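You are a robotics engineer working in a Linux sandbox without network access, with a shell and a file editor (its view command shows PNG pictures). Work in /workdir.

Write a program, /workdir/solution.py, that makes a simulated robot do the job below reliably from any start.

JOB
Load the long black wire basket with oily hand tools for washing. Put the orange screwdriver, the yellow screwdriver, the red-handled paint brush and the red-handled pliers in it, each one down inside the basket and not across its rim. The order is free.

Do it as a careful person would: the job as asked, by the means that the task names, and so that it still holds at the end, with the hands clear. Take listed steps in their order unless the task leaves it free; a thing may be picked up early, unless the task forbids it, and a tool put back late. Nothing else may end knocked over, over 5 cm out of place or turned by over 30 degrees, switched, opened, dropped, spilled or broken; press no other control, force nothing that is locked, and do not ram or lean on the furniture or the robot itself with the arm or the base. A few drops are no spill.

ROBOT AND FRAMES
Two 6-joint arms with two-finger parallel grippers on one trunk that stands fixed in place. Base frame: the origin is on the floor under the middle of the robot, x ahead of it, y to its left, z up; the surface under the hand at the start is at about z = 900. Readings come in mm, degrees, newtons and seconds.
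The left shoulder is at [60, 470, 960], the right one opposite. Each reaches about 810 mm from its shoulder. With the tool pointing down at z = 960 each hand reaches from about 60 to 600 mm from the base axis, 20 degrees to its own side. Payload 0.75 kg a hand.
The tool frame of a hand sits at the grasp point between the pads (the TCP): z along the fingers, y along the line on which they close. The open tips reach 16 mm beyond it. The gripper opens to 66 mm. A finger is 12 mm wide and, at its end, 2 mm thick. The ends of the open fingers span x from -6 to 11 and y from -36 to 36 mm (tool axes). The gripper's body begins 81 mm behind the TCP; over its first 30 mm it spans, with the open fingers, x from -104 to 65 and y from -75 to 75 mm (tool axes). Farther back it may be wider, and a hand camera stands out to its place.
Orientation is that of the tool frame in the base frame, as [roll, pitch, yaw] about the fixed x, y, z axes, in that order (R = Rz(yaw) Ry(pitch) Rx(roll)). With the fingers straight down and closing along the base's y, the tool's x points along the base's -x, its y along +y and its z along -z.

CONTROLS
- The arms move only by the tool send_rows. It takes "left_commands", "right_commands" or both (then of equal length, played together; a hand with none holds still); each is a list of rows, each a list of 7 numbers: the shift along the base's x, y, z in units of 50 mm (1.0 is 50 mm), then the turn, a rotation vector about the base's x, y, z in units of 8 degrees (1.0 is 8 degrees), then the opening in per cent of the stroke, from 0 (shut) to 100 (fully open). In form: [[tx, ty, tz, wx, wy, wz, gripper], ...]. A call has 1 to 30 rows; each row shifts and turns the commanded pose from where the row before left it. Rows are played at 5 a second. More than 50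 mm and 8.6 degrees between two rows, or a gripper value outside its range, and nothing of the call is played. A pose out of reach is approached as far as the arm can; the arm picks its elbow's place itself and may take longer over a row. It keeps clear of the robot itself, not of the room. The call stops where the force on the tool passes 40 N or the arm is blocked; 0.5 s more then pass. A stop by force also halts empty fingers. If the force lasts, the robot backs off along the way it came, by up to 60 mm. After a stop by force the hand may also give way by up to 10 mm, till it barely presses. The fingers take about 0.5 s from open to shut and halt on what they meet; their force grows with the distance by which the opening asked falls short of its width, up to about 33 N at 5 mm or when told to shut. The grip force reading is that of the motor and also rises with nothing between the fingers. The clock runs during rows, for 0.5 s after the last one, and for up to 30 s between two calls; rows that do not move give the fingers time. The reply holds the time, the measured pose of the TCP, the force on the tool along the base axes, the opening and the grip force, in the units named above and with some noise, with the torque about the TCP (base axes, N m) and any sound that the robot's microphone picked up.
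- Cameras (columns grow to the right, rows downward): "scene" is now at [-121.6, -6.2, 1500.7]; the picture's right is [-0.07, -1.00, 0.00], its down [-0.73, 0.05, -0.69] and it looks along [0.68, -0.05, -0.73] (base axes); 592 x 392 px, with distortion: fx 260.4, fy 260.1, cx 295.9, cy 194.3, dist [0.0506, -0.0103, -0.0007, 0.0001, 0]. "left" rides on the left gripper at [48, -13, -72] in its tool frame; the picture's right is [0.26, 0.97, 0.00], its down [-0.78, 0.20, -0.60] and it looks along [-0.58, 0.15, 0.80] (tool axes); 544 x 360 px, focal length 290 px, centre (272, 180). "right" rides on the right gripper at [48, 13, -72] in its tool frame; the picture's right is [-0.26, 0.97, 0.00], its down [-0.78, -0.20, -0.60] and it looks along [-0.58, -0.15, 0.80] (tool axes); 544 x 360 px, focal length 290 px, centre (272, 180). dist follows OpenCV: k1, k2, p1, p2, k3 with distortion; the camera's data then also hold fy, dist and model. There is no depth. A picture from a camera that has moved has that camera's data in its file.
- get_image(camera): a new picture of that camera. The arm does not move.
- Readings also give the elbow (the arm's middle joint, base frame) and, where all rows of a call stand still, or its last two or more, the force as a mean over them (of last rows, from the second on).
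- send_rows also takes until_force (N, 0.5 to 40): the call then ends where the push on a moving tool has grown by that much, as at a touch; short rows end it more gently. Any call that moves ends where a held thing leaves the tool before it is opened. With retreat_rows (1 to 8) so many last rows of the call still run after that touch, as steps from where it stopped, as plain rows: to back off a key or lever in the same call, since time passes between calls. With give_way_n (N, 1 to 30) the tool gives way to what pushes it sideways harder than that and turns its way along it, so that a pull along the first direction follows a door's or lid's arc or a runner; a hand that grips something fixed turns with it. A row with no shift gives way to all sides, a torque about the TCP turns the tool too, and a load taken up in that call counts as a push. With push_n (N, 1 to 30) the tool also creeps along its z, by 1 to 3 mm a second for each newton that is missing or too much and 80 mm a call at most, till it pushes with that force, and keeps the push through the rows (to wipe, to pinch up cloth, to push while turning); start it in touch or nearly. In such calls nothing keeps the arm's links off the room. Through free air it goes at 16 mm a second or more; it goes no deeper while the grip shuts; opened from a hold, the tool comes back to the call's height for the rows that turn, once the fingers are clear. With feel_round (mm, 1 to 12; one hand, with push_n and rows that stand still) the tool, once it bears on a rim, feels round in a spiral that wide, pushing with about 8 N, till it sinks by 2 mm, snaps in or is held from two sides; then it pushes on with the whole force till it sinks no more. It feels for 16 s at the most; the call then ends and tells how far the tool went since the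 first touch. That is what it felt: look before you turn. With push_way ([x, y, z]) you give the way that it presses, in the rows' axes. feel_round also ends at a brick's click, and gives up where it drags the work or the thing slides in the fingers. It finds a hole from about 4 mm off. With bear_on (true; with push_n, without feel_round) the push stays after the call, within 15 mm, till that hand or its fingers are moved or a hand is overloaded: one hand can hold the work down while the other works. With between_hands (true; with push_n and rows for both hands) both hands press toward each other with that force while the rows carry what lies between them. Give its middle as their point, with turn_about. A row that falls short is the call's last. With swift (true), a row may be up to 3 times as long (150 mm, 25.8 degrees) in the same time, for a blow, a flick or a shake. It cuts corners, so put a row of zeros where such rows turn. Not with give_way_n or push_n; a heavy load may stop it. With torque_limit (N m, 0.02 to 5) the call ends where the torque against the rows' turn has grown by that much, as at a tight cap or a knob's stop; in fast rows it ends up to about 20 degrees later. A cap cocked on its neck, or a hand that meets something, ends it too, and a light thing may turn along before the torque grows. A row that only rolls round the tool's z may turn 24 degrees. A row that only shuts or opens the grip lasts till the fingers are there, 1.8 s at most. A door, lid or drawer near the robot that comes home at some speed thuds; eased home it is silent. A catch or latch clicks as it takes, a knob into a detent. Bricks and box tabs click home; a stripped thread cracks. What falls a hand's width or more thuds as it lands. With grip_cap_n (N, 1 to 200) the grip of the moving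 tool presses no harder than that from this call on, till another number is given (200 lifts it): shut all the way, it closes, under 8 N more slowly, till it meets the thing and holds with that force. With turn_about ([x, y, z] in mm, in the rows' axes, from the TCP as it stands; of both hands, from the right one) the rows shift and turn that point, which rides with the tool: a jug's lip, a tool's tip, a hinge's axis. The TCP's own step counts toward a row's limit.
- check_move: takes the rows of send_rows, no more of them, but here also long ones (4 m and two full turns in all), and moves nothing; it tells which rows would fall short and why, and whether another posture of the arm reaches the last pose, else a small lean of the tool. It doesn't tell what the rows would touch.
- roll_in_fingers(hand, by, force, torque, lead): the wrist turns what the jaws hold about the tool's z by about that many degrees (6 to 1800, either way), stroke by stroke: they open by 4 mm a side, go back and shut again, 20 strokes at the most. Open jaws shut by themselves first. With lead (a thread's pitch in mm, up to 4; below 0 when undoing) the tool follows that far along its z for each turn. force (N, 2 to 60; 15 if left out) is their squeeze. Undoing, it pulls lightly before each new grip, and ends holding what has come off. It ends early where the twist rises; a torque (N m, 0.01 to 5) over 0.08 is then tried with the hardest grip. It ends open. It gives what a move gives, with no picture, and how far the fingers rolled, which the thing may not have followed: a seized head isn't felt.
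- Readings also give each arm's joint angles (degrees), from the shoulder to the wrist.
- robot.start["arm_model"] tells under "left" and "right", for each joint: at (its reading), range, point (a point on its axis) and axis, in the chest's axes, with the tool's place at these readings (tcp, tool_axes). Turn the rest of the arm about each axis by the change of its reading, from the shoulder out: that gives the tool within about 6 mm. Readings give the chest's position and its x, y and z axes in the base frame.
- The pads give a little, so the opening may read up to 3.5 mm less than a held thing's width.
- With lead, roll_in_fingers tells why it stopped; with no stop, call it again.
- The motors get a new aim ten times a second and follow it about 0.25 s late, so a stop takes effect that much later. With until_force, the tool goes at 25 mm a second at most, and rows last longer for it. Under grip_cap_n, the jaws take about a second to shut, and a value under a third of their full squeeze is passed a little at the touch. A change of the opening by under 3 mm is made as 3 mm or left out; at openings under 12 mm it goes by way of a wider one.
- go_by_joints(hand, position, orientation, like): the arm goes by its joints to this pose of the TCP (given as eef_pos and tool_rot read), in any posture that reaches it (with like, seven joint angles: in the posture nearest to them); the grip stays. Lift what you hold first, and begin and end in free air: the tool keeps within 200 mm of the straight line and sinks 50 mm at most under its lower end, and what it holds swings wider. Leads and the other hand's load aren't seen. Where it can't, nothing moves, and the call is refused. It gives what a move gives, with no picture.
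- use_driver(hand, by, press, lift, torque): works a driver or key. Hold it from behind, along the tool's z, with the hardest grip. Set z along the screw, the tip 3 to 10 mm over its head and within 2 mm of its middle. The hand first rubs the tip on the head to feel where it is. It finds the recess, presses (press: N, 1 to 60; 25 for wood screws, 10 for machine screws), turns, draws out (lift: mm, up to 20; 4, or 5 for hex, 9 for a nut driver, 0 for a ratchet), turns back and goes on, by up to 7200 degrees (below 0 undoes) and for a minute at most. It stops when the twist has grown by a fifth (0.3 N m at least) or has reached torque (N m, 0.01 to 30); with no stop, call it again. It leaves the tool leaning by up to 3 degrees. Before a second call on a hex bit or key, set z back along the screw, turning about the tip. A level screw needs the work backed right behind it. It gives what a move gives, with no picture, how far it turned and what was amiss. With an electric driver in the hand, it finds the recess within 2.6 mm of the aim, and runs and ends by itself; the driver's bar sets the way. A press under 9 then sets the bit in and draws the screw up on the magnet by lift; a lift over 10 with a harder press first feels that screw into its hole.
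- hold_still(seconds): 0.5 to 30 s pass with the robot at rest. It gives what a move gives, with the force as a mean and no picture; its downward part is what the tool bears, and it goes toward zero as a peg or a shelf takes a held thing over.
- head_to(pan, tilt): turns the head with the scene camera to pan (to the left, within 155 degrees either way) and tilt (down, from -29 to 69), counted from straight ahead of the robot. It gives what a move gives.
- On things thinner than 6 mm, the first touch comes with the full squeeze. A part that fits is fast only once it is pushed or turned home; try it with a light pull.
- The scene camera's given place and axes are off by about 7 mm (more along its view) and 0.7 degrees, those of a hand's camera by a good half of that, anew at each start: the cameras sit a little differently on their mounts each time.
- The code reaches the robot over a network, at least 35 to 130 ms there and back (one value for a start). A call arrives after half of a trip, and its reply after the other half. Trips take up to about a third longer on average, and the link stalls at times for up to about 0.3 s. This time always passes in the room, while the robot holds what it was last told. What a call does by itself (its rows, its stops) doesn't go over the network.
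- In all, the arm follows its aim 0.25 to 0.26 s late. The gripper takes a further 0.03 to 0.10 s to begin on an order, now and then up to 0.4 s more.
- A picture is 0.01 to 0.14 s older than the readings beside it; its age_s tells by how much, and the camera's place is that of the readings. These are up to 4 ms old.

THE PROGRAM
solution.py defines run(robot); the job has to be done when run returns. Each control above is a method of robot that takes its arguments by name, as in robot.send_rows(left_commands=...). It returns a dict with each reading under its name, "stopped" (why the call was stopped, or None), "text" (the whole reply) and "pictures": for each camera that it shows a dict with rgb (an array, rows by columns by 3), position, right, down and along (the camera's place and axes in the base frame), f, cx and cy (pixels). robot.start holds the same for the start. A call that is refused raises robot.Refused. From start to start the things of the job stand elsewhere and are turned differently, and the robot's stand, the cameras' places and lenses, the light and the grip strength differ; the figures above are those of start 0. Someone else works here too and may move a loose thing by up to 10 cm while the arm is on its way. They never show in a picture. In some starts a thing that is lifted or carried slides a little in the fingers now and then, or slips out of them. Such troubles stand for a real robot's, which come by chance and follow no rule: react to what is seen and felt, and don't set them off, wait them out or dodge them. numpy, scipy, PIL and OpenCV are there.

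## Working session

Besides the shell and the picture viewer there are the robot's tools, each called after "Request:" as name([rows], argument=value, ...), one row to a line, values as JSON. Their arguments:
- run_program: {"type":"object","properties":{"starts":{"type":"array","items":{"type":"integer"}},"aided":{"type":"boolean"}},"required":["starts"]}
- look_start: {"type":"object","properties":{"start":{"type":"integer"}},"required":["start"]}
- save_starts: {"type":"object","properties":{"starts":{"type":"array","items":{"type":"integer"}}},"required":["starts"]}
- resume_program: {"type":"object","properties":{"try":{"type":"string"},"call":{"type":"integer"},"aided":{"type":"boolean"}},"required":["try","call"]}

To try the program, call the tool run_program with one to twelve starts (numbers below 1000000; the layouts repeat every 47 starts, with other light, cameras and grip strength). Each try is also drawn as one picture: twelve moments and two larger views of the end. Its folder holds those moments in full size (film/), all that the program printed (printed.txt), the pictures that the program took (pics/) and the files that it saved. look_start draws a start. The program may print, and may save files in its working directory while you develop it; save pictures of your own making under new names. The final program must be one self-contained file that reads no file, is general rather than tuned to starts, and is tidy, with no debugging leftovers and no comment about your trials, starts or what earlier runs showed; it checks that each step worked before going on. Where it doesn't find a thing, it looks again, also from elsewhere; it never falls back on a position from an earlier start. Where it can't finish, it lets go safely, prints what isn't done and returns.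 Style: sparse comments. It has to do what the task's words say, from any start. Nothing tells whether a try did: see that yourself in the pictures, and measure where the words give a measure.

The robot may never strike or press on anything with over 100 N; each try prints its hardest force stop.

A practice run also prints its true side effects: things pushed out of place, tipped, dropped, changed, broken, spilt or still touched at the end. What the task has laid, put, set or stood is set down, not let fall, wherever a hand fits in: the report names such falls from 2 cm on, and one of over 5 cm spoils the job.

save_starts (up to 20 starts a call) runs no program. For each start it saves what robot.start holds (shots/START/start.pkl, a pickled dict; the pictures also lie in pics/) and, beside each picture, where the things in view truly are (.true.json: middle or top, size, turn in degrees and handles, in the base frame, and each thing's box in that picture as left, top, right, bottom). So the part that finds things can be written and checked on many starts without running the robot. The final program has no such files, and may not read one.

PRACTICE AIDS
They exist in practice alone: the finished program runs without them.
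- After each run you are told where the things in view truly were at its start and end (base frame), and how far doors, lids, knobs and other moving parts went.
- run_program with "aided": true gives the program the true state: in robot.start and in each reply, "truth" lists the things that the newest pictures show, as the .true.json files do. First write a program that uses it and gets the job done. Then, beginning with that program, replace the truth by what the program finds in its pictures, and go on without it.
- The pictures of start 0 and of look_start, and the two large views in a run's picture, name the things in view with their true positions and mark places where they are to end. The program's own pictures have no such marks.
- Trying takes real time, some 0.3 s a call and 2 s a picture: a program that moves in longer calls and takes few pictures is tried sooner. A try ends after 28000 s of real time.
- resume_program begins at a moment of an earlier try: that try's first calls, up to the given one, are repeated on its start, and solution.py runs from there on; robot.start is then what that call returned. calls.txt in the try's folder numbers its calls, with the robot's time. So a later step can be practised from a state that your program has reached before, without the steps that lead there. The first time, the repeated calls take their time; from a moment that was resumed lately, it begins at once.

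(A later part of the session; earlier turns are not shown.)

```bash
cd /workdir; cat src/50_basket.py src/60_plan.py
```

```text
# ---------------------------------------------------------------- the basket

HALF_WIDTH, HALF_LENGTH, RIM, FLOOR = 48.5, 183., 1033., 902.  # to the middle of its wires


@dataclass
class Basket:
    centre: np.ndarray
    yaw: float
    score: float = 0.

    @property
    def axes(self):
        return rot_z(self.yaw)

    def local(self, points):
        return (points - self.centre) @ self.axes

    def corners(self, margin=0., heights=(FLOOR, RIM)):
        box = itertools.product((-HALF_WIDTH - margin, HALF_WIDTH + margin), (-HALF_LENGTH - margin, HALF_LENGTH + margin), heights)
        return self.centre + np.array(list(box)) @ self.axes.T

    def wires(self):
        """Middle, direction, crosswise direction, half length and thickness of the long and then the short frame wires."""
        x, y, _ = self.axes.T
        return [(self.centre + side * out * across + z * UP, along, across, half, thickness)
                for along, across, half, out in ((y, x, HALF_LENGTH, HALF_WIDTH), (x, y, HALF_WIDTH, HALF_LENGTH))
                for z, thickness in ((RIM, 5.), (FLOOR, 3.5)) for side in (-1, 1)]

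    def encloses(self, points, margin=0.):
        local = np.abs(self.local(points))
        return (local[..., 0] < HALF_WIDTH + margin) & (local[..., 1] < HALF_LENGTH + margin)

    def grid(self, z, across, along, margin=0.):
        xs, ys = (np.linspace(-half - margin, half + margin, n) for half, n in ((HALF_WIDTH, across), (HALF_LENGTH, along)))
        return self.centre + np.array(list(itertools.product(xs, ys, [z]))) @ self.axes.T

    def clearance(self, points):
        """Least distance of the points from the box round the basket and from the hooks at its ends; below 0 inside."""
        boxes = np.array([[HALF_WIDTH + 3, HALF_LENGTH + 3, RIM + 4], [18, HALF_LENGTH + 36, RIM + 13]])
        beyond = np.abs(self.local(points))[:, None] - boxes
        return (np.linalg.norm(np.maximum(beyond, 0), axis=-1) + np.minimum(beyond.max(-1), 0)).min()


def find_basket(view, last=None):
    """Finds the dark box that the mesh makes in the scene picture; gives back the last find unless it has clearly moved."""
    W, L = HALF_WIDTH + 2, HALF_LENGTH + 2
    hull = np.array([[-W, -L, FLOOR], [-W, L, FLOOR], [-W, L, RIM], [W, L, RIM + 2], [W, -L, RIM + 2], [-W, -L, RIM], [-W, -L, FLOOR]])
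    counts = (20, 8, 6, 16, 6, 8)
    points = np.vstack([a + np.linspace(.06, .94, n)[:, None] * (b - a) for a, b, n in zip(hull, hull[1:], counts)])
    along = np.repeat(np.diff(hull, axis=0), counts, 0)

    def scan(xs, ys, yaws, gap):
        light = cv2.GaussianBlur(view.light, (0, 0), gap / 2)
        centres = np.stack(np.meshgrid(xs, ys, [0.]), -1).reshape(-1, 1, 3)
        best = None
        for yaw in yaws:
            X = centres + points @ rot_z(yaw).T
            uv = view.project(X)
            out = (view.project(X + .01 * along @ rot_z(yaw).T) - uv)[..., ::-1] * [1, -1]
            out *= gap / np.linalg.norm(out, axis=-1, keepdims=True)
            step = np.clip(lookup(light, uv + out) - lookup(light, uv - .7 * out), -.3, .45)
            score = (step * (lookup(view.free, uv + out) > .99)).mean(1) / .45
            if best is None or score.max() > best.score:
                best = Basket(centres[score.argmax(), 0], yaw, score.max())
        return best

    centre, span = (np.array([500, -40]), (220, 300)) if last is None else (last.centre, (130, 130))
    best = scan(*(centre[i] + np.arange(-span[i], span[i], 9.) for i in range(2)), np.arange(-30, 31, 3.), 3.)
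    for step, gap in ((2.5, 2.), (1., 1.5)):
        near = np.arange(-5, 6) * step
        best = scan(best.centre[0] + near, best.centre[1] + near, best.yaw + near * .3, gap)
    if last is not None:
        stayed = scan(last.centre[0] + 2 * near / 5, last.centre[1] + 2 * near / 5, [last.yaw], 1.5)
        if stayed.score > .75 * best.score or best.score < .25:
            return last
    return best


def likeness(view, detail, earlier, basket):
    """Correlation of the fine detail in two scene pictures along the basket's outline."""
    hull = np.zeros_like(detail)
    view.cover(hull, basket.corners(), 1)
    band = (cv2.dilate(hull, np.ones((7, 7))) - cv2.erode(hull, np.ones((11, 11)))) * cv2.erode(view.free, np.ones((5, 5)))
    a, b = detail * band, earlier * band
    return (a * b).sum() / (length(a) * length(b) + 1e-9)


def dark_lines(view, wire, reach, slope, keep):
    """Dark lines that run near a frame wire, each as its strength and two of its pixels."""
    middle, along, across, half, thickness = wire
    t = np.linspace(-half, half, 241)
    t = t[view.sample(view.free, middle + t[:, None] * along + np.linspace(-reach, reach, 9)[:, None, None] * across).max(0) > .5]
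    if len(t) < 12:
        return []
    ends = middle + np.outer(t[[0, -1]], along)
    depth, s = (ends - view.place) @ view.axes[:, 2], np.linspace(0, 1, 100)
    t = t[0] + (t[-1] - t[0]) * s * depth[0] / (s * depth[0] + (1 - s) * depth[1])
    points = middle + t[:, None] * along
    pixel = np.linalg.norm(points - view.place, axis=1) / view.f
    sight = view.place - middle - along * (along @ (view.place - middle))
    slant = length(sight) / max(abs(sight[2]), 1)
    d = np.arange(-reach - slope * half, reach + slope * half, .5)
    at = lambda image, offset: view.sample(image, points[:, None] + (d + slant * offset[:, None])[..., None] * across)
    outer, inner = thickness / 2 + 1.2 * pixel, np.maximum(thickness / 2 - 1.2 * pixel, 0)
    dip = sum(np.clip(at(view.light, side * outer) - at(view.light, side * inner), -.5, .5) for side in (-1, 1))
    dip *= (at(view.free, outer) > .99) & (at(view.free, -outer) > .99)

    pivot, slopes = np.median(t), np.arange(-slope, slope + 1e-6, 1.2 / (t[-1] - t[0]))
    columns = np.arange(len(d)) + np.rint(2 * np.outer(slopes, t - pivot)).astype(int)[..., None]
    lines = dip[np.arange(100)[:, None], columns.clip(0, len(d) - 1)]
    table = lines.mean(1) * length(np.diff(view.project(ends), axis=0)) * (np.abs(d) <= reach)
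    found = []
    while len(found) < keep and table.max() > 6:
        i, j = np.unravel_index(table.argmax(), table.shape)
        total = np.cumsum(lines[i, :, j].clip(0))
        span = t[np.searchsorted(total, total[-1] * np.array([.12, .88]))]
        found.append((table[i, j], view.project(middle + np.outer(span, along) + np.outer(d[j] + slopes[i] * (span - pivot), across))))
        table[:, np.abs(d - d[j]) < 2.5] = 0
    return found


def same_line(a, b):
    if a is None or b is None:
        return False
    normal = (a[1] - a[0])[::-1] * [1, -1]
    return abs((b - a[0]).mean(0) @ normal) < 6 * length(normal)


def fit_to_basket(view, basket, prior, spread, search):
    """Shift and turn about the TCP that put the frame wires on dark lines, and the strength of each wire's line."""
    def misfit(view, wire, uv):
        n = np.cross(wire[0] - view.place, wire[1]) @ view.axes
        return np.c_[uv - view.centre, np.full(2, view.f)] @ n / np.hypot(n[0], n[1])

    fix = prior.copy()
    for count, reach, slope, keep, noise in ((4, search, .22, 6, 2.5), (4, 8, .04, 3, 1.5), (8, 5, .03, 1, 1.2)):
        here, *nudged = (view.shifted(f[:3], f[3:], view.hand[0]) for f in fix + np.vstack([np.zeros(6), .1 * np.eye(6)]))
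        choices = []
        for i, wire in enumerate(basket.wires()[:count]):
            lines = [(0., np.zeros((6, 6)), np.zeros(6), 0., None)]
            for strength, uv in dark_lines(here, wire, reach * (1 if i < 4 else 4), slope, keep):
                r = misfit(here, wire, uv) / noise
                J = np.array([misfit(v, wire, uv) / noise - r for v in nudged]).T * 10
                lines.append((strength, J.T @ J, J.T @ r, r @ r, uv))
            choices.append(lines)
        mixes = np.array(list(itertools.product(*[range(len(c)) for c in choices])))
        strength, H, g, rest = (sum(np.array([line[k] for line in c])[mixes[:, i]] for i, c in enumerate(choices)) for k in range(4))
        for rim in (0, 1):
            twice = np.array([[same_line(a[4], b[4]) for b in choices[rim + 2]] for a in choices[rim]])
            strength[twice[mixes[:, rim], mixes[:, rim + 2]]] = -np.inf
        g = g + (fix - prior) / spread ** 2
        steps = -np.linalg.solve(H + np.diag(spread ** -2.), g[..., None])[..., 0]
        best = np.argmax(strength - 3 * (rest + (g * steps).sum(1)))
        fix = fix + steps[best]
    return fix, np.array([c[k][0] for c, k in zip(choices, mixes[best])])


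def bench_grid(xs, ys):
    return np.stack(np.broadcast_arrays(xs[:, None], ys, BENCH), -1)


def bench_edge(view):
    """The x at which the bench's light top begins."""
    xs = np.arange(150, 450, 3.)
    light = np.median(view.sample(view.light, bench_grid(xs, np.arange(-400, 401, 10.))), 1)
    return xs[2 + np.argmax(light[4:] - light[:-4])]


def litter(view):
    """Places on the bench where the scene picture shows some small thing."""
    light, kernel = cv2.GaussianBlur(view.light, (0, 0), .7), np.ones((7, 7))
    marks = np.maximum(cv2.morphologyEx(light, cv2.MORPH_BLACKHAT, kernel), .8 * cv2.morphologyEx(light, cv2.MORPH_TOPHAT, kernel))
    grid = bench_grid(np.arange(bench_edge(view) + 40, 850, 6.), np.arange(-750, 750, 6.))
    return grid[view.sample(cv2.dilate(marks * view.free, np.ones((2, 2))), grid) > .19]


class Clutter:
    """Space over the bench that no picture has shown to be empty."""
    LOW, HIGH, CELL = np.array([320, -860, 910]), np.array([900, 860, 1051]), 10

    def __init__(self):
        self.cells = np.stack(np.meshgrid(*[np.arange(a, b, self.CELL) for a, b in zip(self.LOW, self.HIGH)], indexing='ij'), -1)
        self.full = np.ones(self.cells.shape[:3], bool)

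    def carve(self, view, known):
        """Clears what lies in front of plain bench, or of the known things."""
        edges = cv2.morphologyEx(cv2.GaussianBlur(view.light, (0, 0), .8), cv2.MORPH_GRADIENT, np.ones((3, 3)))
        busy = np.max([ramp(edges, .1, .25), ramp(view.hsv[..., 1], .3, .45), ramp(view.hsv[..., 2], 45, 30)], 0).astype(np.float32)
        size = int(30 * view.f / (view.place[2] - BENCH) * .6) | 1
        for points in known:
            view.cover(busy, points, 0, size)
        plain = (cv2.blur(busy, (size, size)) < .45) * view.free
        self.full &= view.sample(plain, self.cells) < .5
        standing = np.logical_and.accumulate(self.full, 2) & self.full[..., :8].all(2, keepdims=True)
        overhang = distance_transform_edt(~standing, (self.CELL, self.CELL, 2 * self.CELL)) < 55
        self.room = distance_transform_edt(~(self.full & overhang & (self.cells[..., 2] > BENCH + 35)), self.CELL)

    def clearance(self, points):
        index = np.rint((points - self.LOW) / self.CELL).astype(int)
        inside = index.clip(0, np.array(self.full.shape) - 1)
        return np.hypot(self.room[tuple(inside.T)], np.linalg.norm(index - inside, axis=1) * self.CELL)


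# ---------------------------------------------------------------- planning

RELEASE = 9.  # how much wider than the handle the fingers open to let it go


@dataclass
class Hold:
    """A way to hold a tool: the hand's place and axes in the tool's frame."""
    hand: str
    tool: Tool
    grip: tuple
    place: np.ndarray
    axes: np.ndarray
    width: float
    effort: float
    firm: bool  # if not, it only serves to shift the tool on the bench

    def pose(self, sighting):
        axes = rot_z(sighting.yaw) @ rot_y(-90 * sighting.upright)
        return sighting.point + axes @ self.place, axes @ self.axes

    def above(self, sighting, height):
        """The hand's pose so much above the grip: drawn back along its fingers and, higher up, to where its camera sees more."""
        p, R = self.pose(sighting)
        way = R[:, 2] * height / min(R[2, 2], -.72) + R[:, 0] * [1, 1, 0] * 50 * ramp(height, 60, 165)
        return within_reach(self.hand, p + way, R, 598 if height < 20 else 590)

    def lifted(self, pose, height):
        """The pose raised as nearly straight up as the pads allow."""
        p, R = pose
        way = UP - R[:, 1] * R[2, 1]
        return within_reach(self.hand, p + way * height / way[2], R, 592)

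    def load(self):
        return (self.tool.balls - self.place) @ self.axes

    def like(self, other):
        return self.hand == other.hand and length(self.place - other.place) < 11 and length(turn_between(self.axes, other.axes)) < 14


@dataclass
class Drop:
    cost: float
    hover: tuple
    release: tuple


def holds(hand, tool):
    leans = [*np.linspace(-1, 1, 5) * tool.lean] + [lean for lean in (-28, -16, 16, 28) if abs(lean) > tool.lean + 4]
    for (rank, grip), flip, tilt, lean in itertools.product(enumerate(tool.grips), (0, 180), range(-33, 45, 11), leans):
        x, y, way, width, firm = grip
        axes = rot_z(way + flip) @ rot_x(lean) @ rot_y(-tilt) @ DOWN
        width *= 1 + .4 * abs(axes[2, 1])
        lowest = (hand_points(width + tool.slack) @ axes[2]).min()
        aim = np.array([x, y, 0]) - 2.5 * axes[:, 0]
        place = aim + axes[:, 2] * (-tool.height - lowest - aim[2]) / axes[2, 2]
        firm = firm and abs(lean) <= tool.lean and tilt < 40
        effort = (tilt / 9) ** 2 + 3 * max(0, tilt - 22) + (70 * (rank + abs(lean / tool.lean) ** 1.3) if firm else 320 + 2 * abs(lean) + 10 * rank)
        yield Hold(hand, tool, grip, place, axes, width, effort, firm)


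def pick_cost(hold, sighting, basket, clutter):
    p, R = hold.pose(sighting)
    if R[2, 2] > -.45 or not reachable(hold.hand, p, R, 597) or not all(reachable(hold.hand, *hold.above(sighting, h), 597) for h in (45, 165)):
        return np.inf
    out_of_view = (sighting.middle(hold.tool) - hold.above(sighting, 165)[0]) @ R[:, 0]
    cost = hold.effort + max(0, stretch(hold.hand, p, R) - 560) ** 2 / 20 + 2 * np.clip(out_of_view, 0, 50)
    down, up = [hold.above(sighting, h) for h in (0, 30, 60, 90, 120)], [hold.lifted((p, R), h) for h in (60, 90, 120)]
    body, load = (np.vstack([p + points @ R.T for p, R in path]) for points, path in ((hand_points(hold.width + hold.tool.slack), down + up), (hold.load(), up)))
    crowding = ramp(clutter.clearance(np.vstack([body, load])), 45, 0) ** 2
    gap = basket.clearance(body)
    return cost + 100 * crowding.max() + 4 * crowding.sum() + max(0, 22 - gap) ** 2 / 2 + 40 * max(0, 8 - gap)


def facing_a_hand(tool, standing, basket, clutter):
    """A standing screwdriver is the same all round; its top side is taken to be the one that a hand gets at best."""
    square = [hold for hand in SIDE for hold in holds(hand, tool) if abs(hold.axes[2, 1]) < .05]
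    ways = [replace(standing, axes=rot_z(yaw) @ rot_y(-90)) for yaw in range(0, 360, 15)]
    return min(ways, key=lambda way: min(pick_cost(hold, way, basket, clutter) for hold in square))


def ground(points, side, end):
    """Height of the basket under points given in its own frame, with margins to its walls."""
    x, y = np.abs(points[..., 0]), np.abs(points[..., 1])
    inside = (x < HALF_WIDTH - 2.5 - side) & (y < HALF_LENGTH - 2.5 - end)
    hook = (x < 28) & (y > HALF_LENGTH - 2.5 - end)
    return np.where(inside, FLOOR + 20, np.where(hook, RIM + 20, RIM + 10))


def plan_drop(hold, basket):
    """The best way to bring the tool low into the basket with the hand clear of its rim, or None."""
    tool, hand = hold.tool, hold.hand
    body = hold.place + hand_points(hold.width + RELEASE) @ hold.axes.T
    slants = np.array([[0, SIDE[hand] * s, 1] for s in (0, .6, 1.2)])
    heights = np.arange(0, 121, 20.)
    found = []
    for heading, pitch, roll in itertools.product((90, -90), range(-40, 41, 10), range(-60, 61, 10)):
        A = rot_z(heading) @ rot_y(pitch) @ rot_x(roll)
        R = basket.axes @ A @ hold.axes
        balls = tool.balls @ A.T
        low, high = (balls - tool.radii[:, None]).min(0), (balls + tool.radii[:, None]).max(0)
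        margin = HALF_WIDTH - 2.5 - (high[0] - low[0]) / 2
        if margin < 4 or R[2, 2] > -.45 or not reachable(hand, *within_reach(hand, basket.centre + RIM * UP, R)):
            continue
        xs = np.unique(np.array([0, np.sign(R[0, 2]) * max(0, margin - 20)])) - (low[0] + high[0]) / 2
        ys = np.linspace(-HALF_LENGTH + 30 - low[1], HALF_LENGTH - 30 - high[1], 4)
        spots, ways = (np.array(a) for a in zip(*itertools.product([(x, y, 0) for x in xs for y in ys], slants)))
        path = spots[:, None, None] + (ways[:, None] * heights[:, None])[:, :, None]
        hand_at, tool_at = path + body @ A.T, path + balls
        z = np.maximum((ground(hand_at, 4, 14) - hand_at[..., 2]).max((1, 2)), (ground(tool_at, 0, 22) + tool.radii - tool_at[..., 2]).max((1, 2)))
        rise = np.maximum(TRAVEL - z - min(low[2], (body @ A[2]).min()), 10)
        release = basket.centre + (spots + z[:, None] * UP + A @ hold.place) @ basket.axes.T
        hover = release + rise[:, None] * ways @ basket.axes.T
        strain = np.maximum(stretch(hand, release, R), stretch(hand, hover, R))
        by_wall = np.where(np.abs(spots[:, :1] + balls[:, 0]) > 27, balls[:, 2] + tool.radii, -999).max(1)
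        foot = balls[:, 2].argmin()
        overrun = np.abs(spots[:, 1:2] + balls[foot, 1] + np.sign(A[1, 0]) * (tool.balls[:, 0] - tool.balls[foot, 0])).max(1) - HALF_LENGTH + 15
        cost = (2 * np.maximum(overrun, 0) + z + tool.balance * A[2, 0] - FLOOR + .7 * (z + low[2] - FLOOR) + 2 * np.maximum(0, z + by_wall - RIM + 15)
                + .5 * max(0, 18 - margin) ** 2 + np.maximum(0, strain - 560) ** 2 / 25 + 20 * (1 + R[2, 2]) + 4 * np.abs(ways[:, 1]))
        found += [Drop(cost[i], (hover[i], R), (release[i], R)) for i in np.flatnonzero((strain < 588) & (z + low[2] < RIM - 25))]
    found.sort(key=lambda drop: drop.cost)
    return next((drop for drop in found if reachable(hand, *drop.hover) and reachable(hand, *drop.release)), None)


def plan_pick(tool, sighting, basket, clutter, failed=()):
    mistrust = lambda hold: sum(60 * hold.like(other) + 30 * (hold.grip == other.grip) for other in failed)
    options = [(pick_cost(hold, sighting, basket, clutter) + mistrust(hold), hold) for hand in SIDE for hold in holds(hand, tool)]
    options.sort(key=lambda option: option[0])
    best, chosen = np.inf, None
    for cost, hold in options[:24]:
        if cost + 100 < best:
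            drop = hold.firm and plan_drop(hold, basket)
            total = cost + (min(drop.cost, 400) if drop else 400 if hold.firm else 150)
            if total < best:
                best, chosen = total, hold
    return chosen


def plan_relay(hold, origin, basket, clutter, others, edge):
    """A free place on the bench for the held tool, from which it can be taken well into the basket."""
    tool, taken = hold.tool, KDTree(np.vstack([basket.corners(heights=[RIM]), *others]))

    def awkwardness(spot):
        points = spot.points(tool)
        local = basket.local(points)
        hidden = (local[:, 0] > 0) & (np.abs(local[:, 1]) < HALF_LENGTH + 90)
        gap = taken.query(points)[0].min()
        cramped = np.maximum(0, [30 - basket.clearance(points), 45 - gap, edge + 50 - points[:, 0].min()])
        return 150 * hidden.mean() + 12 * cramped.sum() + max(0, 90 - gap)

    def shifted(far, way, turn):
        return Sighting(origin.point + far * rot_z(way)[:, 0], rot_z(origin.yaw + turn))

    ranges, turns, shares = (range(0, 401, 50), range(0, 360, 30), [1]) if hold.firm else ((40, 75, 110), (-30, 0, 30), (.35, .7, 1))
    options = []
    for far, way, turn in itertools.product(ranges, range(0, 360, 20), turns):
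        path = [shifted(far * share, way, turn * share) for share in shares]
        if (far or not way) and reachable(hold.hand, *hold.pose(path[-1])):
            options.append((.15 * far + sum(map(awkwardness, path)), path))
    takers = [(taker, drop.cost) for hand in SIDE for taker in holds(hand, tool) if taker.effort < 7 and (drop := plan_drop(taker, basket))]
    best, chosen = np.inf, origin
    for cost, path in sorted(options, key=lambda option: option[0]):
        if takers and cost + min(drop for _, drop in takers) < best:
            cost += min(pick_cost(taker, path[-1], basket, clutter) + drop for taker, drop in takers)
            if cost < best:
                cost += .5 * max(pick_cost(hold, spot, basket, clutter) for spot in path)
                best, chosen = min((best, chosen), (cost, path[-1]), key=lambda option: option[0])
    return chosen


def plan_look(camera, points, basket):
    """Share of the points that the hand's camera can see at best, and the pose for it."""
    hand, view = camera.arm.hand, camera.first
    free = cv2.erode(view.free, np.ones((41, 41)), borderValue=0)
    middle = points.mean(0) * [1, 1, 0]
    heading = bearing(middle - shoulder(hand))
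    spots = middle + np.array(list(itertools.product(range(-150, 31, 30), range(-240, 241, 40), TRAVEL + np.array([30, 70, 110]))))
    found = []
    for tilt, roll in itertools.product((0, 15, 30, 45), range(-150, 151, 20)):
        R = rot_z(heading) @ rot_y(-tilt) @ DOWN @ rot_z(roll)
        places = spots[(stretch(hand, spots, R) < 580) & (spots[:, 2] + (hand_points(66) @ R[2]).min() > TRAVEL)]
        if len(places):
            rays = points - (places + R @ camera.place)[:, None]
            c = rays @ R @ camera.axes
            seen = lookup(free, c[..., :2] / np.maximum(c[..., 2:], 1) * view.f + view.centre)
            for z in (970, RIM):
                seen *= basket.encloses(points + rays * (np.maximum(z - points[:, 2], 0) / rays[..., 2])[..., None]) == basket.encloses(points)
            found += zip(seen.mean(1) - np.linalg.norm(rays, axis=2).mean(1) / 2000, places, itertools.repeat(R))
    found.sort(key=lambda option: -option[0])
    return next(((share, (p, R)) for share, p, R in found if reachable(hand, p, R)), (-1, None))
```

```bash
cd /workdir; cat src/70_job.py; cat dev/devlib.py
```

```text
# ---------------------------------------------------------------- the job

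AREA = np.array([215, -720]), np.array([850, 600])
SAG = np.array([0, 0, -4., 0, 0, 0])
HAND_ERROR = np.array([7, 8, 5, 3.5, 3.5, 4.5])  # how far a hand may be from where it reads: shift and turn
ATTEMPTS = 7


class Job:
    def __init__(self, robot):
        self.robot = robot
        self.arms = {hand: Arm(robot, hand) for hand in SIDE}
        self.cameras = {hand: HandCamera(arm) for hand, arm in self.arms.items()}
        self.clutter = Clutter()
        self.basket = self.scene = self.detail = self.contents = None
        self.offset = np.zeros(3)  # of places in the scene picture from the same places as the hands find them
        self.errors = {}  # of each hand over the basket: shift and turn from where it reads to where it is
        self.mirages = []  # leads from the scene picture where a hand's camera found nothing
        self.stock = {}  # area of each tool's colour inside the basket when that tool was lifted
        self.lifted, self.inside = set(), set()

    def prepare(self):
        self.park()
        view = self.survey()
        for pan, tilt in ((0, 52), (20, 47), (-20, 47), (0, 45)):
            if self.basket.score > .25:
                break
            self.robot.head_to(pan=pan, tilt=tilt)
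            self.basket = None
            view = self.survey()
        if self.basket.score <= .25:
            raise Trouble('the basket was not found')
        for hand in sorted(SIDE, key=lambda hand: -SIDE[hand] * self.basket.centre[1]):
            self.inspect([hand])
            self.share_offset()
        view = view.shifted(-self.offset)
        known = [self.basket.corners(10)] + [s.points(tool) for tool in TOOLS if (s := self.on_bench(view, tool))]
        for picture in (view, *(camera.first for camera in self.cameras.values())):
            self.clutter.carve(picture, known)

    def park(self, but=None):
        for hand, arm in self.arms.items():
            if hand != but:
                arm.back_out()
                arm.park()

    # Looking

    def survey(self):
        """Takes a scene picture and updates the basket's place."""
        view = View(self.robot.get_image(camera='scene')['pictures']['scene']).shifted(-self.offset)
        for arm in self.arms.values():
            for part in arm.parts():
                view.cover(view.free, part, 0)
        detail = cv2.GaussianBlur(view.light, (0, 0), .8) - cv2.GaussianBlur(view.light, (0, 0), 2.5)
        if self.basket is None or likeness(view, detail, self.detail, self.basket) < .8:
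            self.basket = find_basket(view, self.basket)
        self.detail = np.where(view.free > .5, detail, 0 if self.detail is None else self.detail)
        return view

    def look_at(self, points, hands=SIDE):
        _, pose, hand = max(((*plan_look(self.cameras[hand], points, self.basket), hand) for hand in hands), key=lambda option: option[0])
        if pose is None:
            raise Trouble('no hand can get a view')
        self.park(but=hand)
        self.arms[hand].set_opening(66)
        self.arms[hand].swing(*pose)
        return hand, self.cameras[hand].look()

    def inspect(self, hands=SIDE):
        """Looks down into the basket. A hand's first look shows its own error, later ones how the basket has shifted."""
        basket = self.basket
        hand, view = self.look_at(np.vstack([basket.grid(FLOOR + 15, 3, 9, -15), basket.grid(RIM, 2, 9)]), hands)
        doubt = 1 if self.errors else 2
        error = self.errors.get(hand, SAG)
        fix, wires = fit_to_basket(view, basket, error, HAND_ERROR * [doubt, doubt, 1, 1, 1, 1], 16 + 16 * doubt)
        if wires[:2].min() > 30:
            change = .6 * (fix - self.errors.setdefault(hand, fix))
            self.basket = replace(basket, centre=basket.centre - change[:3] * [1, 1, 0], yaw=basket.yaw - change[5])
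            error = fix - change * [1, 1, 0, 0, 0, 1]
        view = view.shifted(error[:3], error[3:], view.hand[0])
        floor = self.basket.grid(FLOOR + 20, 40, 130, 6)
        cell = 4 * (HALF_WIDTH + 6) * (HALF_LENGTH + 6) / len(floor)
        self.contents = {tool: cell * view.sample(view.paint(tool, floor.mean(0)), floor).sum() for tool in TOOLS}
        return view

    def share_offset(self):
        """Takes the error that the hands have in common as the scene camera's."""
        if self.errors:
            common = np.mean(list(self.errors.values()), 0) * [1, 1, 0, 0, 0, 0]
            self.errors = {hand: error - common for hand, error in self.errors.items()}
            self.offset += common[:3]
            self.basket = replace(self.basket, centre=self.basket.centre - common[:3])

    def on_bench(self, view, tool, low=AREA[0], high=AREA[1]):
        """The tool as it lies outside the basket, unless the other tool of its colour fits that place better."""
        view = view.without(self.basket.corners(-4))
        for _ in range(4):
            seen = find_tool(view, tool, low, high)
            if seen is None or seen.match < .2 or seen.score < .15:
                return None
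            middle = seen.middle(tool)[:2]
            if view.hand is None and any(length(middle - place) < 30 for kind, place in self.mirages if kind is tool):
                view = view.without(seen.points(tool), 7)
                continue
            rivals = [(other, find_tool(view, other, middle - 130, middle + 130)) for other in TOOLS if other is not tool and other.hues == tool.hues]
            better = [(other, s) for other, s in rivals if s and s.score > seen.score and length(s.middle(other)[:2] - middle) < 75]
            if not better:
                return seen
            view = view.without(better[0][1].points(better[0][0]), 7)
        return None

    def or_standing(self, view, tool, lying, near, margin):
        """The lying sighting, unless a screwdriver that has been dropped fits better standing on its butt."""
        if tool in self.lifted & {ORANGE, YELLOW}:
            seen = find_standing(view, tool, near)
            if seen.match > .5 and seen.seen > .3 and (lying is None or seen.score > lying.score - lying.fill + margin):
                return seen
        return lying

    def on_rim(self, view, tool):
        reach = np.array([HALF_WIDTH + 90, HALF_LENGTH + 60])
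        seen = find_tool(view, tool, self.basket.centre[:2] - reach, self.basket.centre[:2] + reach, level=RIM + 3)
        return seen if seen and seen.match > .6 and seen.seen > .3 and seen.fill > .3 else None

    def search(self, tool):
        """Looks over the bench with the hands' cameras."""
        x, y, _ = self.basket.centre
        for middle in np.array([[x + 130, y], [x - 130, y], [x - 80, y - 330], [x + 130, y - 400], [x - 30, y + 350]]):
            _, view = self.look_at(np.array([[*(middle + d), BENCH] for d in itertools.product((-70, 0, 70), range(-180, 181, 60))]))
            seen = self.on_bench(view, tool, middle - 260, middle + 260)
            if seen and seen.clear:
                return seen
        return None

    def sight(self, hold, lead, reach, yaws=range(0, 360, 6)):
        view = self.cameras[hold.hand].look()
        low, high = lead.point[:2] - reach, lead.point[:2] + reach
        seen = best_of(find_tool(view, form, low, high, yaws, lead.level, lead) for form in hold.tool.forms(hold.grip))
        seen = self.or_standing(view, hold.tool, seen, lead.point, -.05 if lead.upright else .2)
        if seen and seen.upright and lead.upright:
            seen.axes = lead.axes
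        return seen if seen and seen.clear else None

    # Taking a tool

    def approach(self, tool, lead, failed):
        """Brings a hand over the tool, and plans anew as long as things turn out to lie elsewhere."""
        for _ in range(5):
            basket = self.basket
            if lead.upright:
                lead = facing_a_hand(tool, lead, basket, self.clutter)
            hold = plan_pick(tool, lead, basket, self.clutter, failed)
            if hold is None:
                raise Trouble('it is out of reach')
            arm = self.arms[hold.hand]
            self.park(but=hold.hand)
            arm.set_opening(66)
            arm.swing(*hold.above(lead, 165))
            self.survey()
            seen = self.sight(hold, lead, 170)
            if seen is None:
                failed.append(hold)
                self.mirages.append((tool, lead.middle(tool)[:2]))
                raise Trouble('it was not seen from above')
            offset = seen.middle(tool) - lead.middle(tool)
            if length(offset) < 35 and length(turn_between(seen.axes, lead.axes)) < 22 and self.basket is basket:
                return hold, seen
            lead = replace(seen, point=seen.point - offset * (length(offset) < 35))
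        raise Moved('it was seen in a new place each time')

    def follow_down(self, hold, last, slack):
        seen = self.sight(hold, last, 30, last.yaw + np.arange(-12, 13, 4))
        if seen is None or length(hold.pose(seen)[0] - hold.pose(last)[0]) > slack:
            raise Moved('it is no longer under the hand')
        return seen

    def grasp(self, hold, seen):
        arm = self.arms[hold.hand]
        arm.set_opening(hold.width + hold.tool.slack)
        for height, slack in ((85, 32), (45, 18), (22, 14)):
            arm.way_out = hold.above(seen, 165)
            arm.move(*hold.above(seen, height), step=20 if height > 50 else 10, within=1.5)
            seen = self.follow_down(hold, seen, slack)
        if seen.level > BENCH or seen.upright:
            arm.move(*hold.pose(seen), step=6, within=1.)
        else:
            p, R = hold.above(seen, 12)
            arm.move(p, R, step=6, within=1.)
            arm.way_out = hold.lifted((p, R), 150)
            arm.touch_down(p, R, p[2] - 12)
            if arm.p[2] - hold.pose(self.follow_down(hold, seen, 22))[0][2] > 5.5:
                raise Trouble('a finger has not come down to the bench')
            if abs(hold.axes[2, 1]) > .05:
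                arm.set_opening(hold.width + RELEASE)
                arm.touch_down(arm.p, R, arm.p[2] - 6 * abs(hold.axes[2, 1]))
            elif hold.tool.height > 15:
                arm.move(*hold.lifted(arm.pose, 4))
        start = arm.pose
        arm.set_opening(0)
        arm.set_opening(0)
        if abs(arm.opening - hold.width + 1) > 8:
            raise Trouble(f'the fingers shut to {arm.opening:.0f} mm')
        arm.load, hold.width = hold.load(), max(hold.width, arm.opening + 1)
        self.lifted.add(hold.tool)
        arm.glide([hold.lifted(start, h) for h in (4, 10, 18, 28, 40, 55, 73, 93, 115, 137, 159) if hold.firm or h < 20])
        arm.way_out = None
        return seen

    def check_hold(self, hold):
        """A picture with the held tool blanked out, and the hold as it is now."""
        arm, forms = self.arms[hold.hand], hold.tool.forms(hold.grip)
        view = self.cameras[hold.hand].look(empty=False)
        p, R = view.hand
        axes = R @ hold.axes.T
        seen = best_of(find_in_hand(view, form, (p - axes @ hold.place, axes), hold.grip[2]) for form in forms)
        if not arm.holding or seen.match < .33:
            raise Trouble('it is not in the fingers as it was taken')
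        for shell in itertools.chain(*(form.shells for form in forms)):
            view.cover(view.free, seen.point + shell @ seen.axes.T, 0, 5)
        now = replace(hold, place=(p - seen.point) @ seen.axes, axes=seen.axes.T @ R)
        if now.like(hold):
            return view, hold
        arm.load = now.load()
        return view, now

    # Putting it down

    def descend(self, hold, drop):
        """Lowers the tool into the basket; tells whether basket and hold have stayed as they were, and gives the hold."""
        arm, basket = self.arms[hold.hand], self.basket
        (top, R), (bottom, _) = drop.hover, drop.release
        aim = lambda share: (top + (bottom - top) * share - fix[:3], rotation(-fix[3:]) @ R)
        fix = prior = self.errors.get(hold.hand, SAG) * [1, 1, 1, 0, 0, 1]
        for share in (0, .45, 1):
            self.survey()
            view, now = self.check_hold(hold)
            if now is not hold or self.basket is not basket:
                return False, now
            found, wires = fit_to_basket(view, basket, prior, HAND_ERROR * .7, 16)
            if wires[:2].min() > 40 and length(found[:3] - prior[:3]) < 15:
                fix = found
            arm.way_out = aim(0)
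            arm.move(*aim(share), step=12, within=1.5)
        self.survey()
        return self.basket is basket, hold

    def put_in(self, hold):
        arm = self.arms[hold.hand]
        _, hold = self.check_hold(hold)
        blocked = False
        for _ in range(5):
            drop = plan_drop(hold, self.basket)
            if drop is None or drop.cost > 380:
                raise Trouble('the basket is out of reach with this hold')
            arm.swing(*drop.hover)
            try:
                there, hold = self.descend(hold, drop)
            except Blocked:
                if blocked:
                    raise
                there, blocked = False, True
            if there:
                return self.release(hold)
            arm.back_out()
        raise Trouble('it could not be brought into the basket')

    def release(self, hold):
        """Lets go and draws back; shutting the fingers then shows whether the tool has stayed on one of them."""
        arm = self.arms[hold.hand]
        low, high = arm.pose, arm.way_out
        arm.let_go(hold.width + RELEASE)
        for wider in (2, 3):
            arm.move(*high, step=15)
            arm.set_opening(0)
            arm.set_opening(0)
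            if arm.opening < 3.5:
                break
            arm.move(*low, step=12)
            arm.let_go(hold.width + wider * RELEASE)
        arm.back_out()
        arm.let_go(66)

    def set_down(self, hold, origin):
        """Lays the held tool where it is easier to take; with a weak hold it stays just over the bench on the way."""
        arm = self.arms[hold.hand]
        arm.back_out()
        others = [s.points(tool) for tool in TOOLS if tool not in self.inside | {hold.tool} and (s := self.on_bench(self.scene, tool))]
        bare = self.scene.without(self.basket.corners(20), 3)
        for shell in hold.tool.shells:
            bare.cover(bare.free, origin.point + shell @ origin.axes.T, 0, 5)
        origin = Sighting(np.r_[origin.point[:2], BENCH + hold.tool.height], rot_z(origin.yaw))
        p, R = hold.pose(plan_relay(hold, origin, self.basket, self.clutter, others + [litter(bare)], bench_edge(self.scene)))
        p, R = hold.lifted((p, R), BENCH + 20 - arm.lowest(p, R))
        above = hold.lifted((p, R), 150)
        if hold.firm:
            arm.swing(*above)
        arm.way_out = above
        arm.move(p, R, step=12, within=2.)
        arm.touch_down(p, R, p[2] - 20)
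        arm.let_go(hold.width + hold.tool.slack)

    # The whole of it

    def locate(self, tool):
        """Where the tool lies; None if it is down in the basket."""
        self.park()
        self.scene = self.survey()
        lead = self.on_bench(self.scene, tool)
        lead = lead and self.or_standing(self.scene.without(self.basket.corners(-4)), tool, lead, lead.middle(tool), .05)
        if lead is None or (tool in self.lifted and not (lead.plain or lead.upright)):
            across = self.on_rim(self.inspect(), tool)
            if across:
                return across
            if self.contents[tool] > 1.1 * self.stock[tool] + .15 * tool.area:
                return None
        lead = lead or self.search(tool)
        if lead is None and not (tool in self.lifted and self.contents[tool] > .15 * tool.area):
            self.mirages.clear()
            raise Trouble('it was not found')
        return lead

    def carry(self, tool, lead, failed):
        hold, seen = self.approach(tool, lead, failed)
        arm = self.arms[hold.hand]
        try:
            seen = self.grasp(hold, seen)
            if hold.firm:
                self.put_in(hold)
            else:
                self.set_down(hold, seen)
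        except Trouble as trouble:
            if not isinstance(trouble, Moved):
                failed.append(hold)
            if arm.holding and hold.firm:
                self.set_down(hold, seen)
            raise
        finally:
            if arm.grip == 0:
                arm.let_go(max(arm.opening, hold.width) + RELEASE)

    def load(self, tool):
        self.stock[tool] = self.contents[tool]
        failed = []
        for attempt in range(ATTEMPTS + 1):
            try:
                lead = self.locate(tool)
                if lead is None:
                    self.inside.add(tool)
                    return
                if attempt < ATTEMPTS:
                    self.carry(tool, lead, failed)
            except Trouble as error:
                print(f'{tool.name}: {error}')

    def review(self):
        """Strikes off any tool that is seen outside the basket or across its rim after all."""
        above = self.inspect()
        self.park()
        scene = self.survey()
        for tool in TOOLS:
            seen = self.on_bench(scene, tool)
            if (seen and seen.plain) or self.on_rim(above, tool):
                self.inside.discard(tool)


def run(robot):
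    job = Job(robot)
    try:
        job.prepare()
        for _ in range(2):
            left = [tool for tool in TOOLS if tool not in job.inside]
            for tool in left:
                job.load(tool)
            if left:
                job.review()
    except (Trouble, robot.Refused) as trouble:
        print(f'Stopped: {trouble}')
    missing = [tool.name for tool in TOOLS if tool not in job.inside]
    print('Not in the basket: ' + ', '.join(missing) if missing else 'All four tools are in the basket.')


import re,pickle,time,traceback
np.set_printoptions(precision=1,suppress=True,linewidth=200)
LOG=[];TRUTH={};NOTES=open('notes.txt','w')
TNAME={'pliers':'ring pliers'}
def note(*a): print(*a,file=NOTES,flush=True)
class Spy:
    def __init__(s,robot): s.r=robot; s.start=robot.start; s.Refused=robot.Refused; s.n=0; s.t=0; s.take(robot.start)
    def take(s,r):
        s.t=r.get('t',s.t)
        for t in r.get('truth',[]): TRUTH[t['name']]=dict(t,t=s.t)
    def __getattr__(s,name):
        def call(**k):
            r=getattr(s.r,name)(**k); s.n+=1; s.take(r); s.last=r
            if name=='get_image': s.pic=r['pictures'][k['camera']]
            if r.get('stopped'): note('   STOP call',s.n,re.sub(r'the force on the tool passed its limit|; the comm.*|.the readings.*','',r['stopped']),[(r[h+'_eef_pos'],r[h+'_ft_force'],int(stretch(h,np.array(r[h+'_eef_pos']),Rotation.from_euler('xyz',r[h+'_tool_rot'],degrees=True).as_matrix()))) for h in SIDE if h+'_commands' in k])
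            return r
        return call
def fmt(x):
    if isinstance(x,Sighting): return ('UP' if x.upright else '')+'S(%s %.0f seen %.2f m %.2f f %.2f st %.0f sc %.2f)'%(x.point.round(),x.yaw,x.seen,x.match,x.fill,x.strain,x.score)
    if isinstance(x,Hold):
        G=x.axes; return 'H(%s %s t%.0f l%.0f %s)'%(x.hand,x.tool.name[:3],-np.degrees(np.arcsin(G[2,0]/np.hypot(G[2,0],G[2,2]))),np.degrees(np.arcsin(G[2,1])),('+' if G[0,0]>0 else '-')+(' g%d'%x.tool.grips.index(x.grip) if len(x.tool.grips)>1 else '')+('' if x.firm else ' WEAK'))
    if isinstance(x,Drop): return 'D(c%.0f %s->%s z%s)'%(x.cost,x.hover[0].round(),x.release[0].round(),(x.release[1][:,2]*10).round())
    if isinstance(x,Basket): return 'B(%s %.1f %.2f)'%(x.centre[:2].round(),x.yaw,x.score)
    if isinstance(x,(tuple,list)): return ' '.join(map(fmt,x))
    if isinstance(x,View): return ''
    return str(x)
def truth_of(tool):
    t=TRUTH.get(TNAME.get(tool.name,tool.name))
    return t and 'T(%s yaw %.0f tilt %.0f z %s)'%(t['centre'],t['yaw'],t['tilt'],t['foot_top_z'])
CUR={}
def trace(owner,name,extra=None):
    f=getattr(owner,name) if owner else globals()[name]
    def g(*a,**k):
        for x in a:
            if isinstance(x,Hold): CUR['hold']=x
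        r=f(*a,**k); note('%3d %4.0fs'%(SPY.n,SPY.t),name,fmt(r) if r is not None else '-',extra(*a) if extra else ''); return r
    setattr(owner,name,g) if owner else globals().__setitem__(name,g)
_look=HandCamera.look
def _looklog(self,*a,**k):
    v=_look(self,*a,**k); A=self.arm
    LOG.append(dict(kind='hand',n=SPY.n,hand=A.hand,pose=A.pose,opening=A.opening,pic=SPY.pic,truth=dict(TRUTH),shift=self.SHIFTS[self.votes.argmax()],load=A.load.copy(),
                    hold=CUR.get('hold') and (CUR['hold'].tool.name,CUR['hold'].place,CUR['hold'].axes),basket=CUR.get('job') and (CUR['job'].basket.centre,CUR['job'].basket.yaw),by=traceback.extract_stack()[-2].name))
    return v
HandCamera.look=_looklog
_survey=Job.survey
def _surveylog(self,*a,**k):
    CUR['job']=self; b=self.basket; v=_survey(self,*a,**k)
    if b is not self.basket: note('%3d BASKET'%SPY.n,fmt(self.basket),TRUTH.get('mesh basket',{}).get('top'))
    LOG.append(dict(kind='scene',n=SPY.n,pic=SPY.pic,truth=dict(TRUTH),free=v.free>.5)); return v
Job.survey=_surveylog
arm_state=lambda A:'p%s op %.1f g%.0f F%s'%(A.p.round(),A.opening,SPY.last[A.hand+'_grip_force'],SPY.last[A.hand+'_ft_force'])
trace(None,'plan_pick',lambda t,s,*a:fmt(s)); trace(Job,'sight'); trace(Arm,'touch_down',lambda A,p,*a:arm_state(A)+' exp %.0f'%a[1])
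trace(Job,'grasp',lambda j,h,*a:arm_state(j.arms[h.hand])); trace(None,'fit_to_basket'); trace(None,'plan_relay'); trace(Job,'on_rim'); trace(Job,'search')
trace(Job,'inspect',lambda j,*a:fmt(j.basket)+' offset %s contents %s'%(j.offset,[int(x) for x in j.contents.values()])); trace(Job,'locate',lambda j,t:t.name+' '+str(truth_of(t))); trace(Job,'check_hold',lambda j,h:'m %.2f op %.1f '%(CUR['best'].match,j.arms[h.hand].opening)+'p%s '%j.arms[h.hand].p.round()+str(truth_of(h.tool)))
trace(Job,'put_in',lambda j,h,*a:fmt(CUR.get('drop'))+' '+str(truth_of(h.tool)))
_bo=best_of
def best_of(f): CUR['best']=_bo(f); return CUR['best']
_pd=plan_drop
def plan_drop(*a,**k): CUR['drop']=_pd(*a,**k); return CUR['drop']
_print=print
def print(*a,**k):
    _print(*a,**k)
    if not k: note('  PRINT',*a)
_run=run
def run(robot):
    global SPY
    SPY=Spy(robot)
    try: _run(SPY)
    finally: pickle.dump(LOG,open('log.pkl','wb'))
```

```bash
cd /workdir; ls runs | tail -8; for s in 51 57; do echo == $s; grep -n -B6 -A6 -e STOP runs/027_start$s/notes.txt | cut -c1-260; done
```

```text
026_start58
026_start60
026_start61
026_start62
027_start50
027_start51
027_start57
027_start59
== 51
53-166  233s sight S([ 263. -403.  911.] 64 seen 1.00 m 0.99 f 0.90 st 0 sc 1.93) 
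54-170  236s sight S([ 265. -402.  908.] 64 seen 1.00 m 1.00 f 0.89 st 1 sc 1.84) 
55-172  238s sight S([ 266. -401.  908.] 65 seen 1.00 m 1.00 f 0.89 st 0 sc 1.77) 
56-177  242s sight S([ 267. -402.  908.] 65 seen 1.00 m 1.00 f 0.86 st 0 sc 1.76) 
57-189  251s touch_down - p[ 264. -406.  913.] op 40.8 g0 F[5.1, -8.9, 9.7] exp 912
58-190  251s sight S([ 268. -403.  910.] 65 seen 0.87 m 1.00 f 0.84 st 0 sc 1.74) 
59:   STOP call 191 stopped in row 1 (right hand):  at 40 N  [([262.3, -403.6, 912.6], [-0.8, 0.6, 0.7], 199)]
60-  PRINT yellow screwdriver: stopped in row 1 (right hand): the force on the tool passed its limit at 40 N (the readings are from after the stop); the commanded pose is now the measured one
61-196  262s locate S([ 237. -442.  912.] -115 seen 1.00 m 0.90 f 0.77 st 0 sc 1.54) yellow screwdriver T([285.0, -369.0, 913.0] yaw 62 tilt 2 z [898.0, 929.0])
62-196  262s plan_pick H(right yel t22 l0 -) S([ 237. -442.  912.] -115 seen 1.00 m 0.90 f 0.77 st 0 sc 1.54)
63-200  272s sight S([ 266. -414.  914.] 62 seen 1.00 m 0.96 f 0.91 st 0 sc 1.69) 
64-200  272s plan_pick H(right yel t22 l0 -) S([ 260. -397.  912.] 62 seen 1.00 m 0.96 f 0.91 st 0 sc 1.69)
65-205  285s sight S([ 257. -405.  913.] 64 seen 0.77 m 0.98 f 0.76 st 0 sc 1.55) 
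--
88-285  377s sight S([ 620. -462.  909.] -91 seen 0.82 m 0.98 f 0.66 st 1 sc 1.34) 
89-287  378s sight S([ 621. -461.  910.] -90 seen 0.78 m 0.98 f 0.60 st 1 sc 1.25) 
90-299  388s touch_down - p[ 593. -412.  917.] op 32.7 g2 F[8.5, 3.0, 10.1] exp 920
91-300  388s sight S([ 622. -461.  909.] -90 seen 0.68 m 0.93 f 0.52 st 2 sc 1.10) 
92-303  393s grasp S([ 621. -461.  910.] -90 seen 0.78 m 0.98 f 0.60 st 1 sc 1.25) p[ 592. -409. 1074.] op 11.9 g33 F[-31.9, -9.6, -16.4]
93-304  393s check_hold  H(right pli t-22 l0 + g0) m 0.94 op 11.9 p[ 592. -409. 1074.] T([628.0, -421.0, 1063.0] yaw 158 tilt 1 z [1053.0, 1072.0])
94:   STOP call 305 stopped in row 6 (right hand):  at 40 N  [([588.7, -388.0, 1081.0], [-13.2, -3.4, -8.1], 593)]
95-309  404s check_hold  H(right pli t-22 l0 + g0) m 0.96 op 11.9 p[ 430. -146. 1182.] T([416.0, -157.0, 1146.0] yaw 20 tilt 65 z [1091.0, 1200.0])
96-309  404s fit_to_basket [-1.2  1.6 -4.1  2.4  0.1 -1.2] [ 0.   0.   0.   0.  82.4  0.   0.   0. ] 
97-315  409s check_hold  H(right pli t-22 l0 + g0) m 0.99 op 11.9 p[ 434. -143. 1175.] T([423.0, -156.0, 1139.0] yaw 24 tilt 66 z [1083.0, 1195.0])
98-315  409s fit_to_basket [-1.2  1.7 -4.2  2.5  0.4 -0.7] [ 0.   0.   0.   0.  77.5  0.   0.   0. ] 
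99-321  415s check_hold  H(right pli t-22 l0 + g0) m 0.99 op 11.9 p[ 436. -113. 1122.] T([424.0, -125.0, 1086.0] yaw 23 tilt 66 z [1031.0, 1141.0])
100-321  415s fit_to_basket [-1.4  1.  -4.7  2.4  0.3 -0.6] [ 0.   0.   0.  20.1 26.9  0.  54.2  0. ] 
== 57
59-178  272s sight S([ 339. -262.  915.] -44 seen 1.00 m 0.99 f 0.93 st 1 sc 1.90) 
60-184  278s sight S([ 335. -258.  917.] -43 seen 1.00 m 1.00 f 0.94 st 2 sc 1.96) 
61-187  280s sight S([ 334. -255.  916.] -42 seen 1.00 m 0.98 f 0.97 st 1 sc 1.93) 
62-191  284s sight S([ 332. -254.  915.] -42 seen 1.00 m 0.97 f 0.94 st 1 sc 1.87) 
63-201  292s touch_down - p[ 328. -248.  922.] op 41.6 g2 F[-6.7, -3.6, 11.7] exp 919
64-202  292s sight S([ 331. -253.  914.] -42 seen 1.00 m 0.94 f 0.91 st 0 sc 1.84) 
65:   STOP call 205 stopped in row 6 (right hand): the held thing left the tool [([326.8, -247.2, 970.4], [0.1, -2.7, -0.5], 391)]
66-  PRINT yellow screwdriver: stopped in row 6 (right hand): the held thing left the tool; the commanded pose is now the measured one
67-211  311s locate S([ 324. -254.  912.] -43 seen 1.00 m 0.96 f 0.83 st 0 sc 1.46) yellow screwdriver T([355.0, -284.0, 913.0] yaw -45 tilt 2 z [898.0, 929.0])
68-211  311s plan_pick H(right yel t22 l0 -) S([ 324. -254.  912.] -43 seen 1.00 m 0.96 f 0.83 st 0 sc 1.46)
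69-215  321s sight S([ 347. -256.  915.] -39 seen 1.00 m 0.97 f 0.90 st 1 sc 1.79) 
70-221  327s sight S([ 337. -257.  918.] -39 seen 0.69 m 1.00 f 0.77 st 1 sc 1.65) 
71-225  331s sight S([ 335. -256.  916.] -38 seen 0.63 m 0.99 f 0.67 st 1 sc 1.50) 
--
92-294  425s sight S([ 690. -447.  906.] -37 seen 0.45 m 1.00 f 0.41 st 1 sc 1.05) 
93-299  429s sight S([ 695. -447.  903.] -37 seen 0.44 m 0.99 f 0.38 st 2 sc 1.02) 
94-309  439s touch_down - p[ 642. -439.  920.] op 31.7 g0 F[1.7, 1.8, 6.1] exp 915
95-310  439s sight S([ 695. -448.  903.] -38 seen 0.39 m 0.99 f 0.31 st 2 sc 0.94) 
96-313  444s grasp S([ 695. -447.  903.] -37 seen 0.44 m 0.99 f 0.38 st 2 sc 1.02) p[ 642. -437. 1072.] op 12.5 g33 F[-31.0, -1.9, -16.1]
97-314  444s check_hold  H(right pli t22 l0 - g0) m 0.94 op 12.5 p[ 642. -437. 1072.] T([665.0, -412.0, 1058.0] yaw -148 tilt 11 z [1029.0, 1087.0])
98:   STOP call 315 stopped in row 12 (right hand):  at 40 N  [([626.9, -348.6, 1114.9], [-5.2, -0.8, -2.2], 596)]
99-318  455s check_hold  H(right pli t22 l0 - g0) m 0.87 op 11.8 p[ 509. -121. 1160.] T([512.0, -136.0, 1117.0] yaw -2 tilt 66 z [1083.0, 1151.0])
100-318  455s fit_to_basket [ 4.5 -5.1 -1.9  0.1  2.5 -3. ] [137.3   0.   75.1   0.   15.5   0.    8.9   0. ] 
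101-321  458s check_hold  H(right pli t22 l0 - g0) m 0.90 op 11.8 p[ 512. -115. 1159.] T([518.0, -130.0, 1116.0] yaw 4 tilt 67 z [1085.0, 1147.0])
102-321  458s fit_to_basket [  5.2 -10.5  -1.2   1.7   2.7  -3. ] [89.7  0.  71.4  0.  22.4  0.  13.2  0. ] 
103:   STOP call 324 stopped in row 1 (right hand): the held thing left the tool [([514.5, -83.0, 1104.4], [-8.3, -8.1, -6.7], 568)]
104-  PRINT pliers: stopped in row 1 (right hand): the held thing left the tool; the commanded pose is now the measured one
105-334  488s fit_to_basket [-1.2 -2.9  2.6  4.7  2.1 -4.6] [193.9 206.6   0.  109.  106.   53.4   0.   44.4] 
106-334  488s inspect  B([511. -26.] -0.1 0.57) offset [4.5 1.4 0. ] contents [3329, 8448, 1118, 8547]
107-334  488s on_rim - 
108-334  488s locate - pliers T([535.0, -94.0, 925.0] yaw -11 tilt 70 z [898.0, 952.0])
109-337  492s fit_to_basket [ 3.8 -3.4 -3.3  5.4  2.3 -4.5] [132.3 173.  127.9 100.5  88.4  55.   70.2  44.8] 
```

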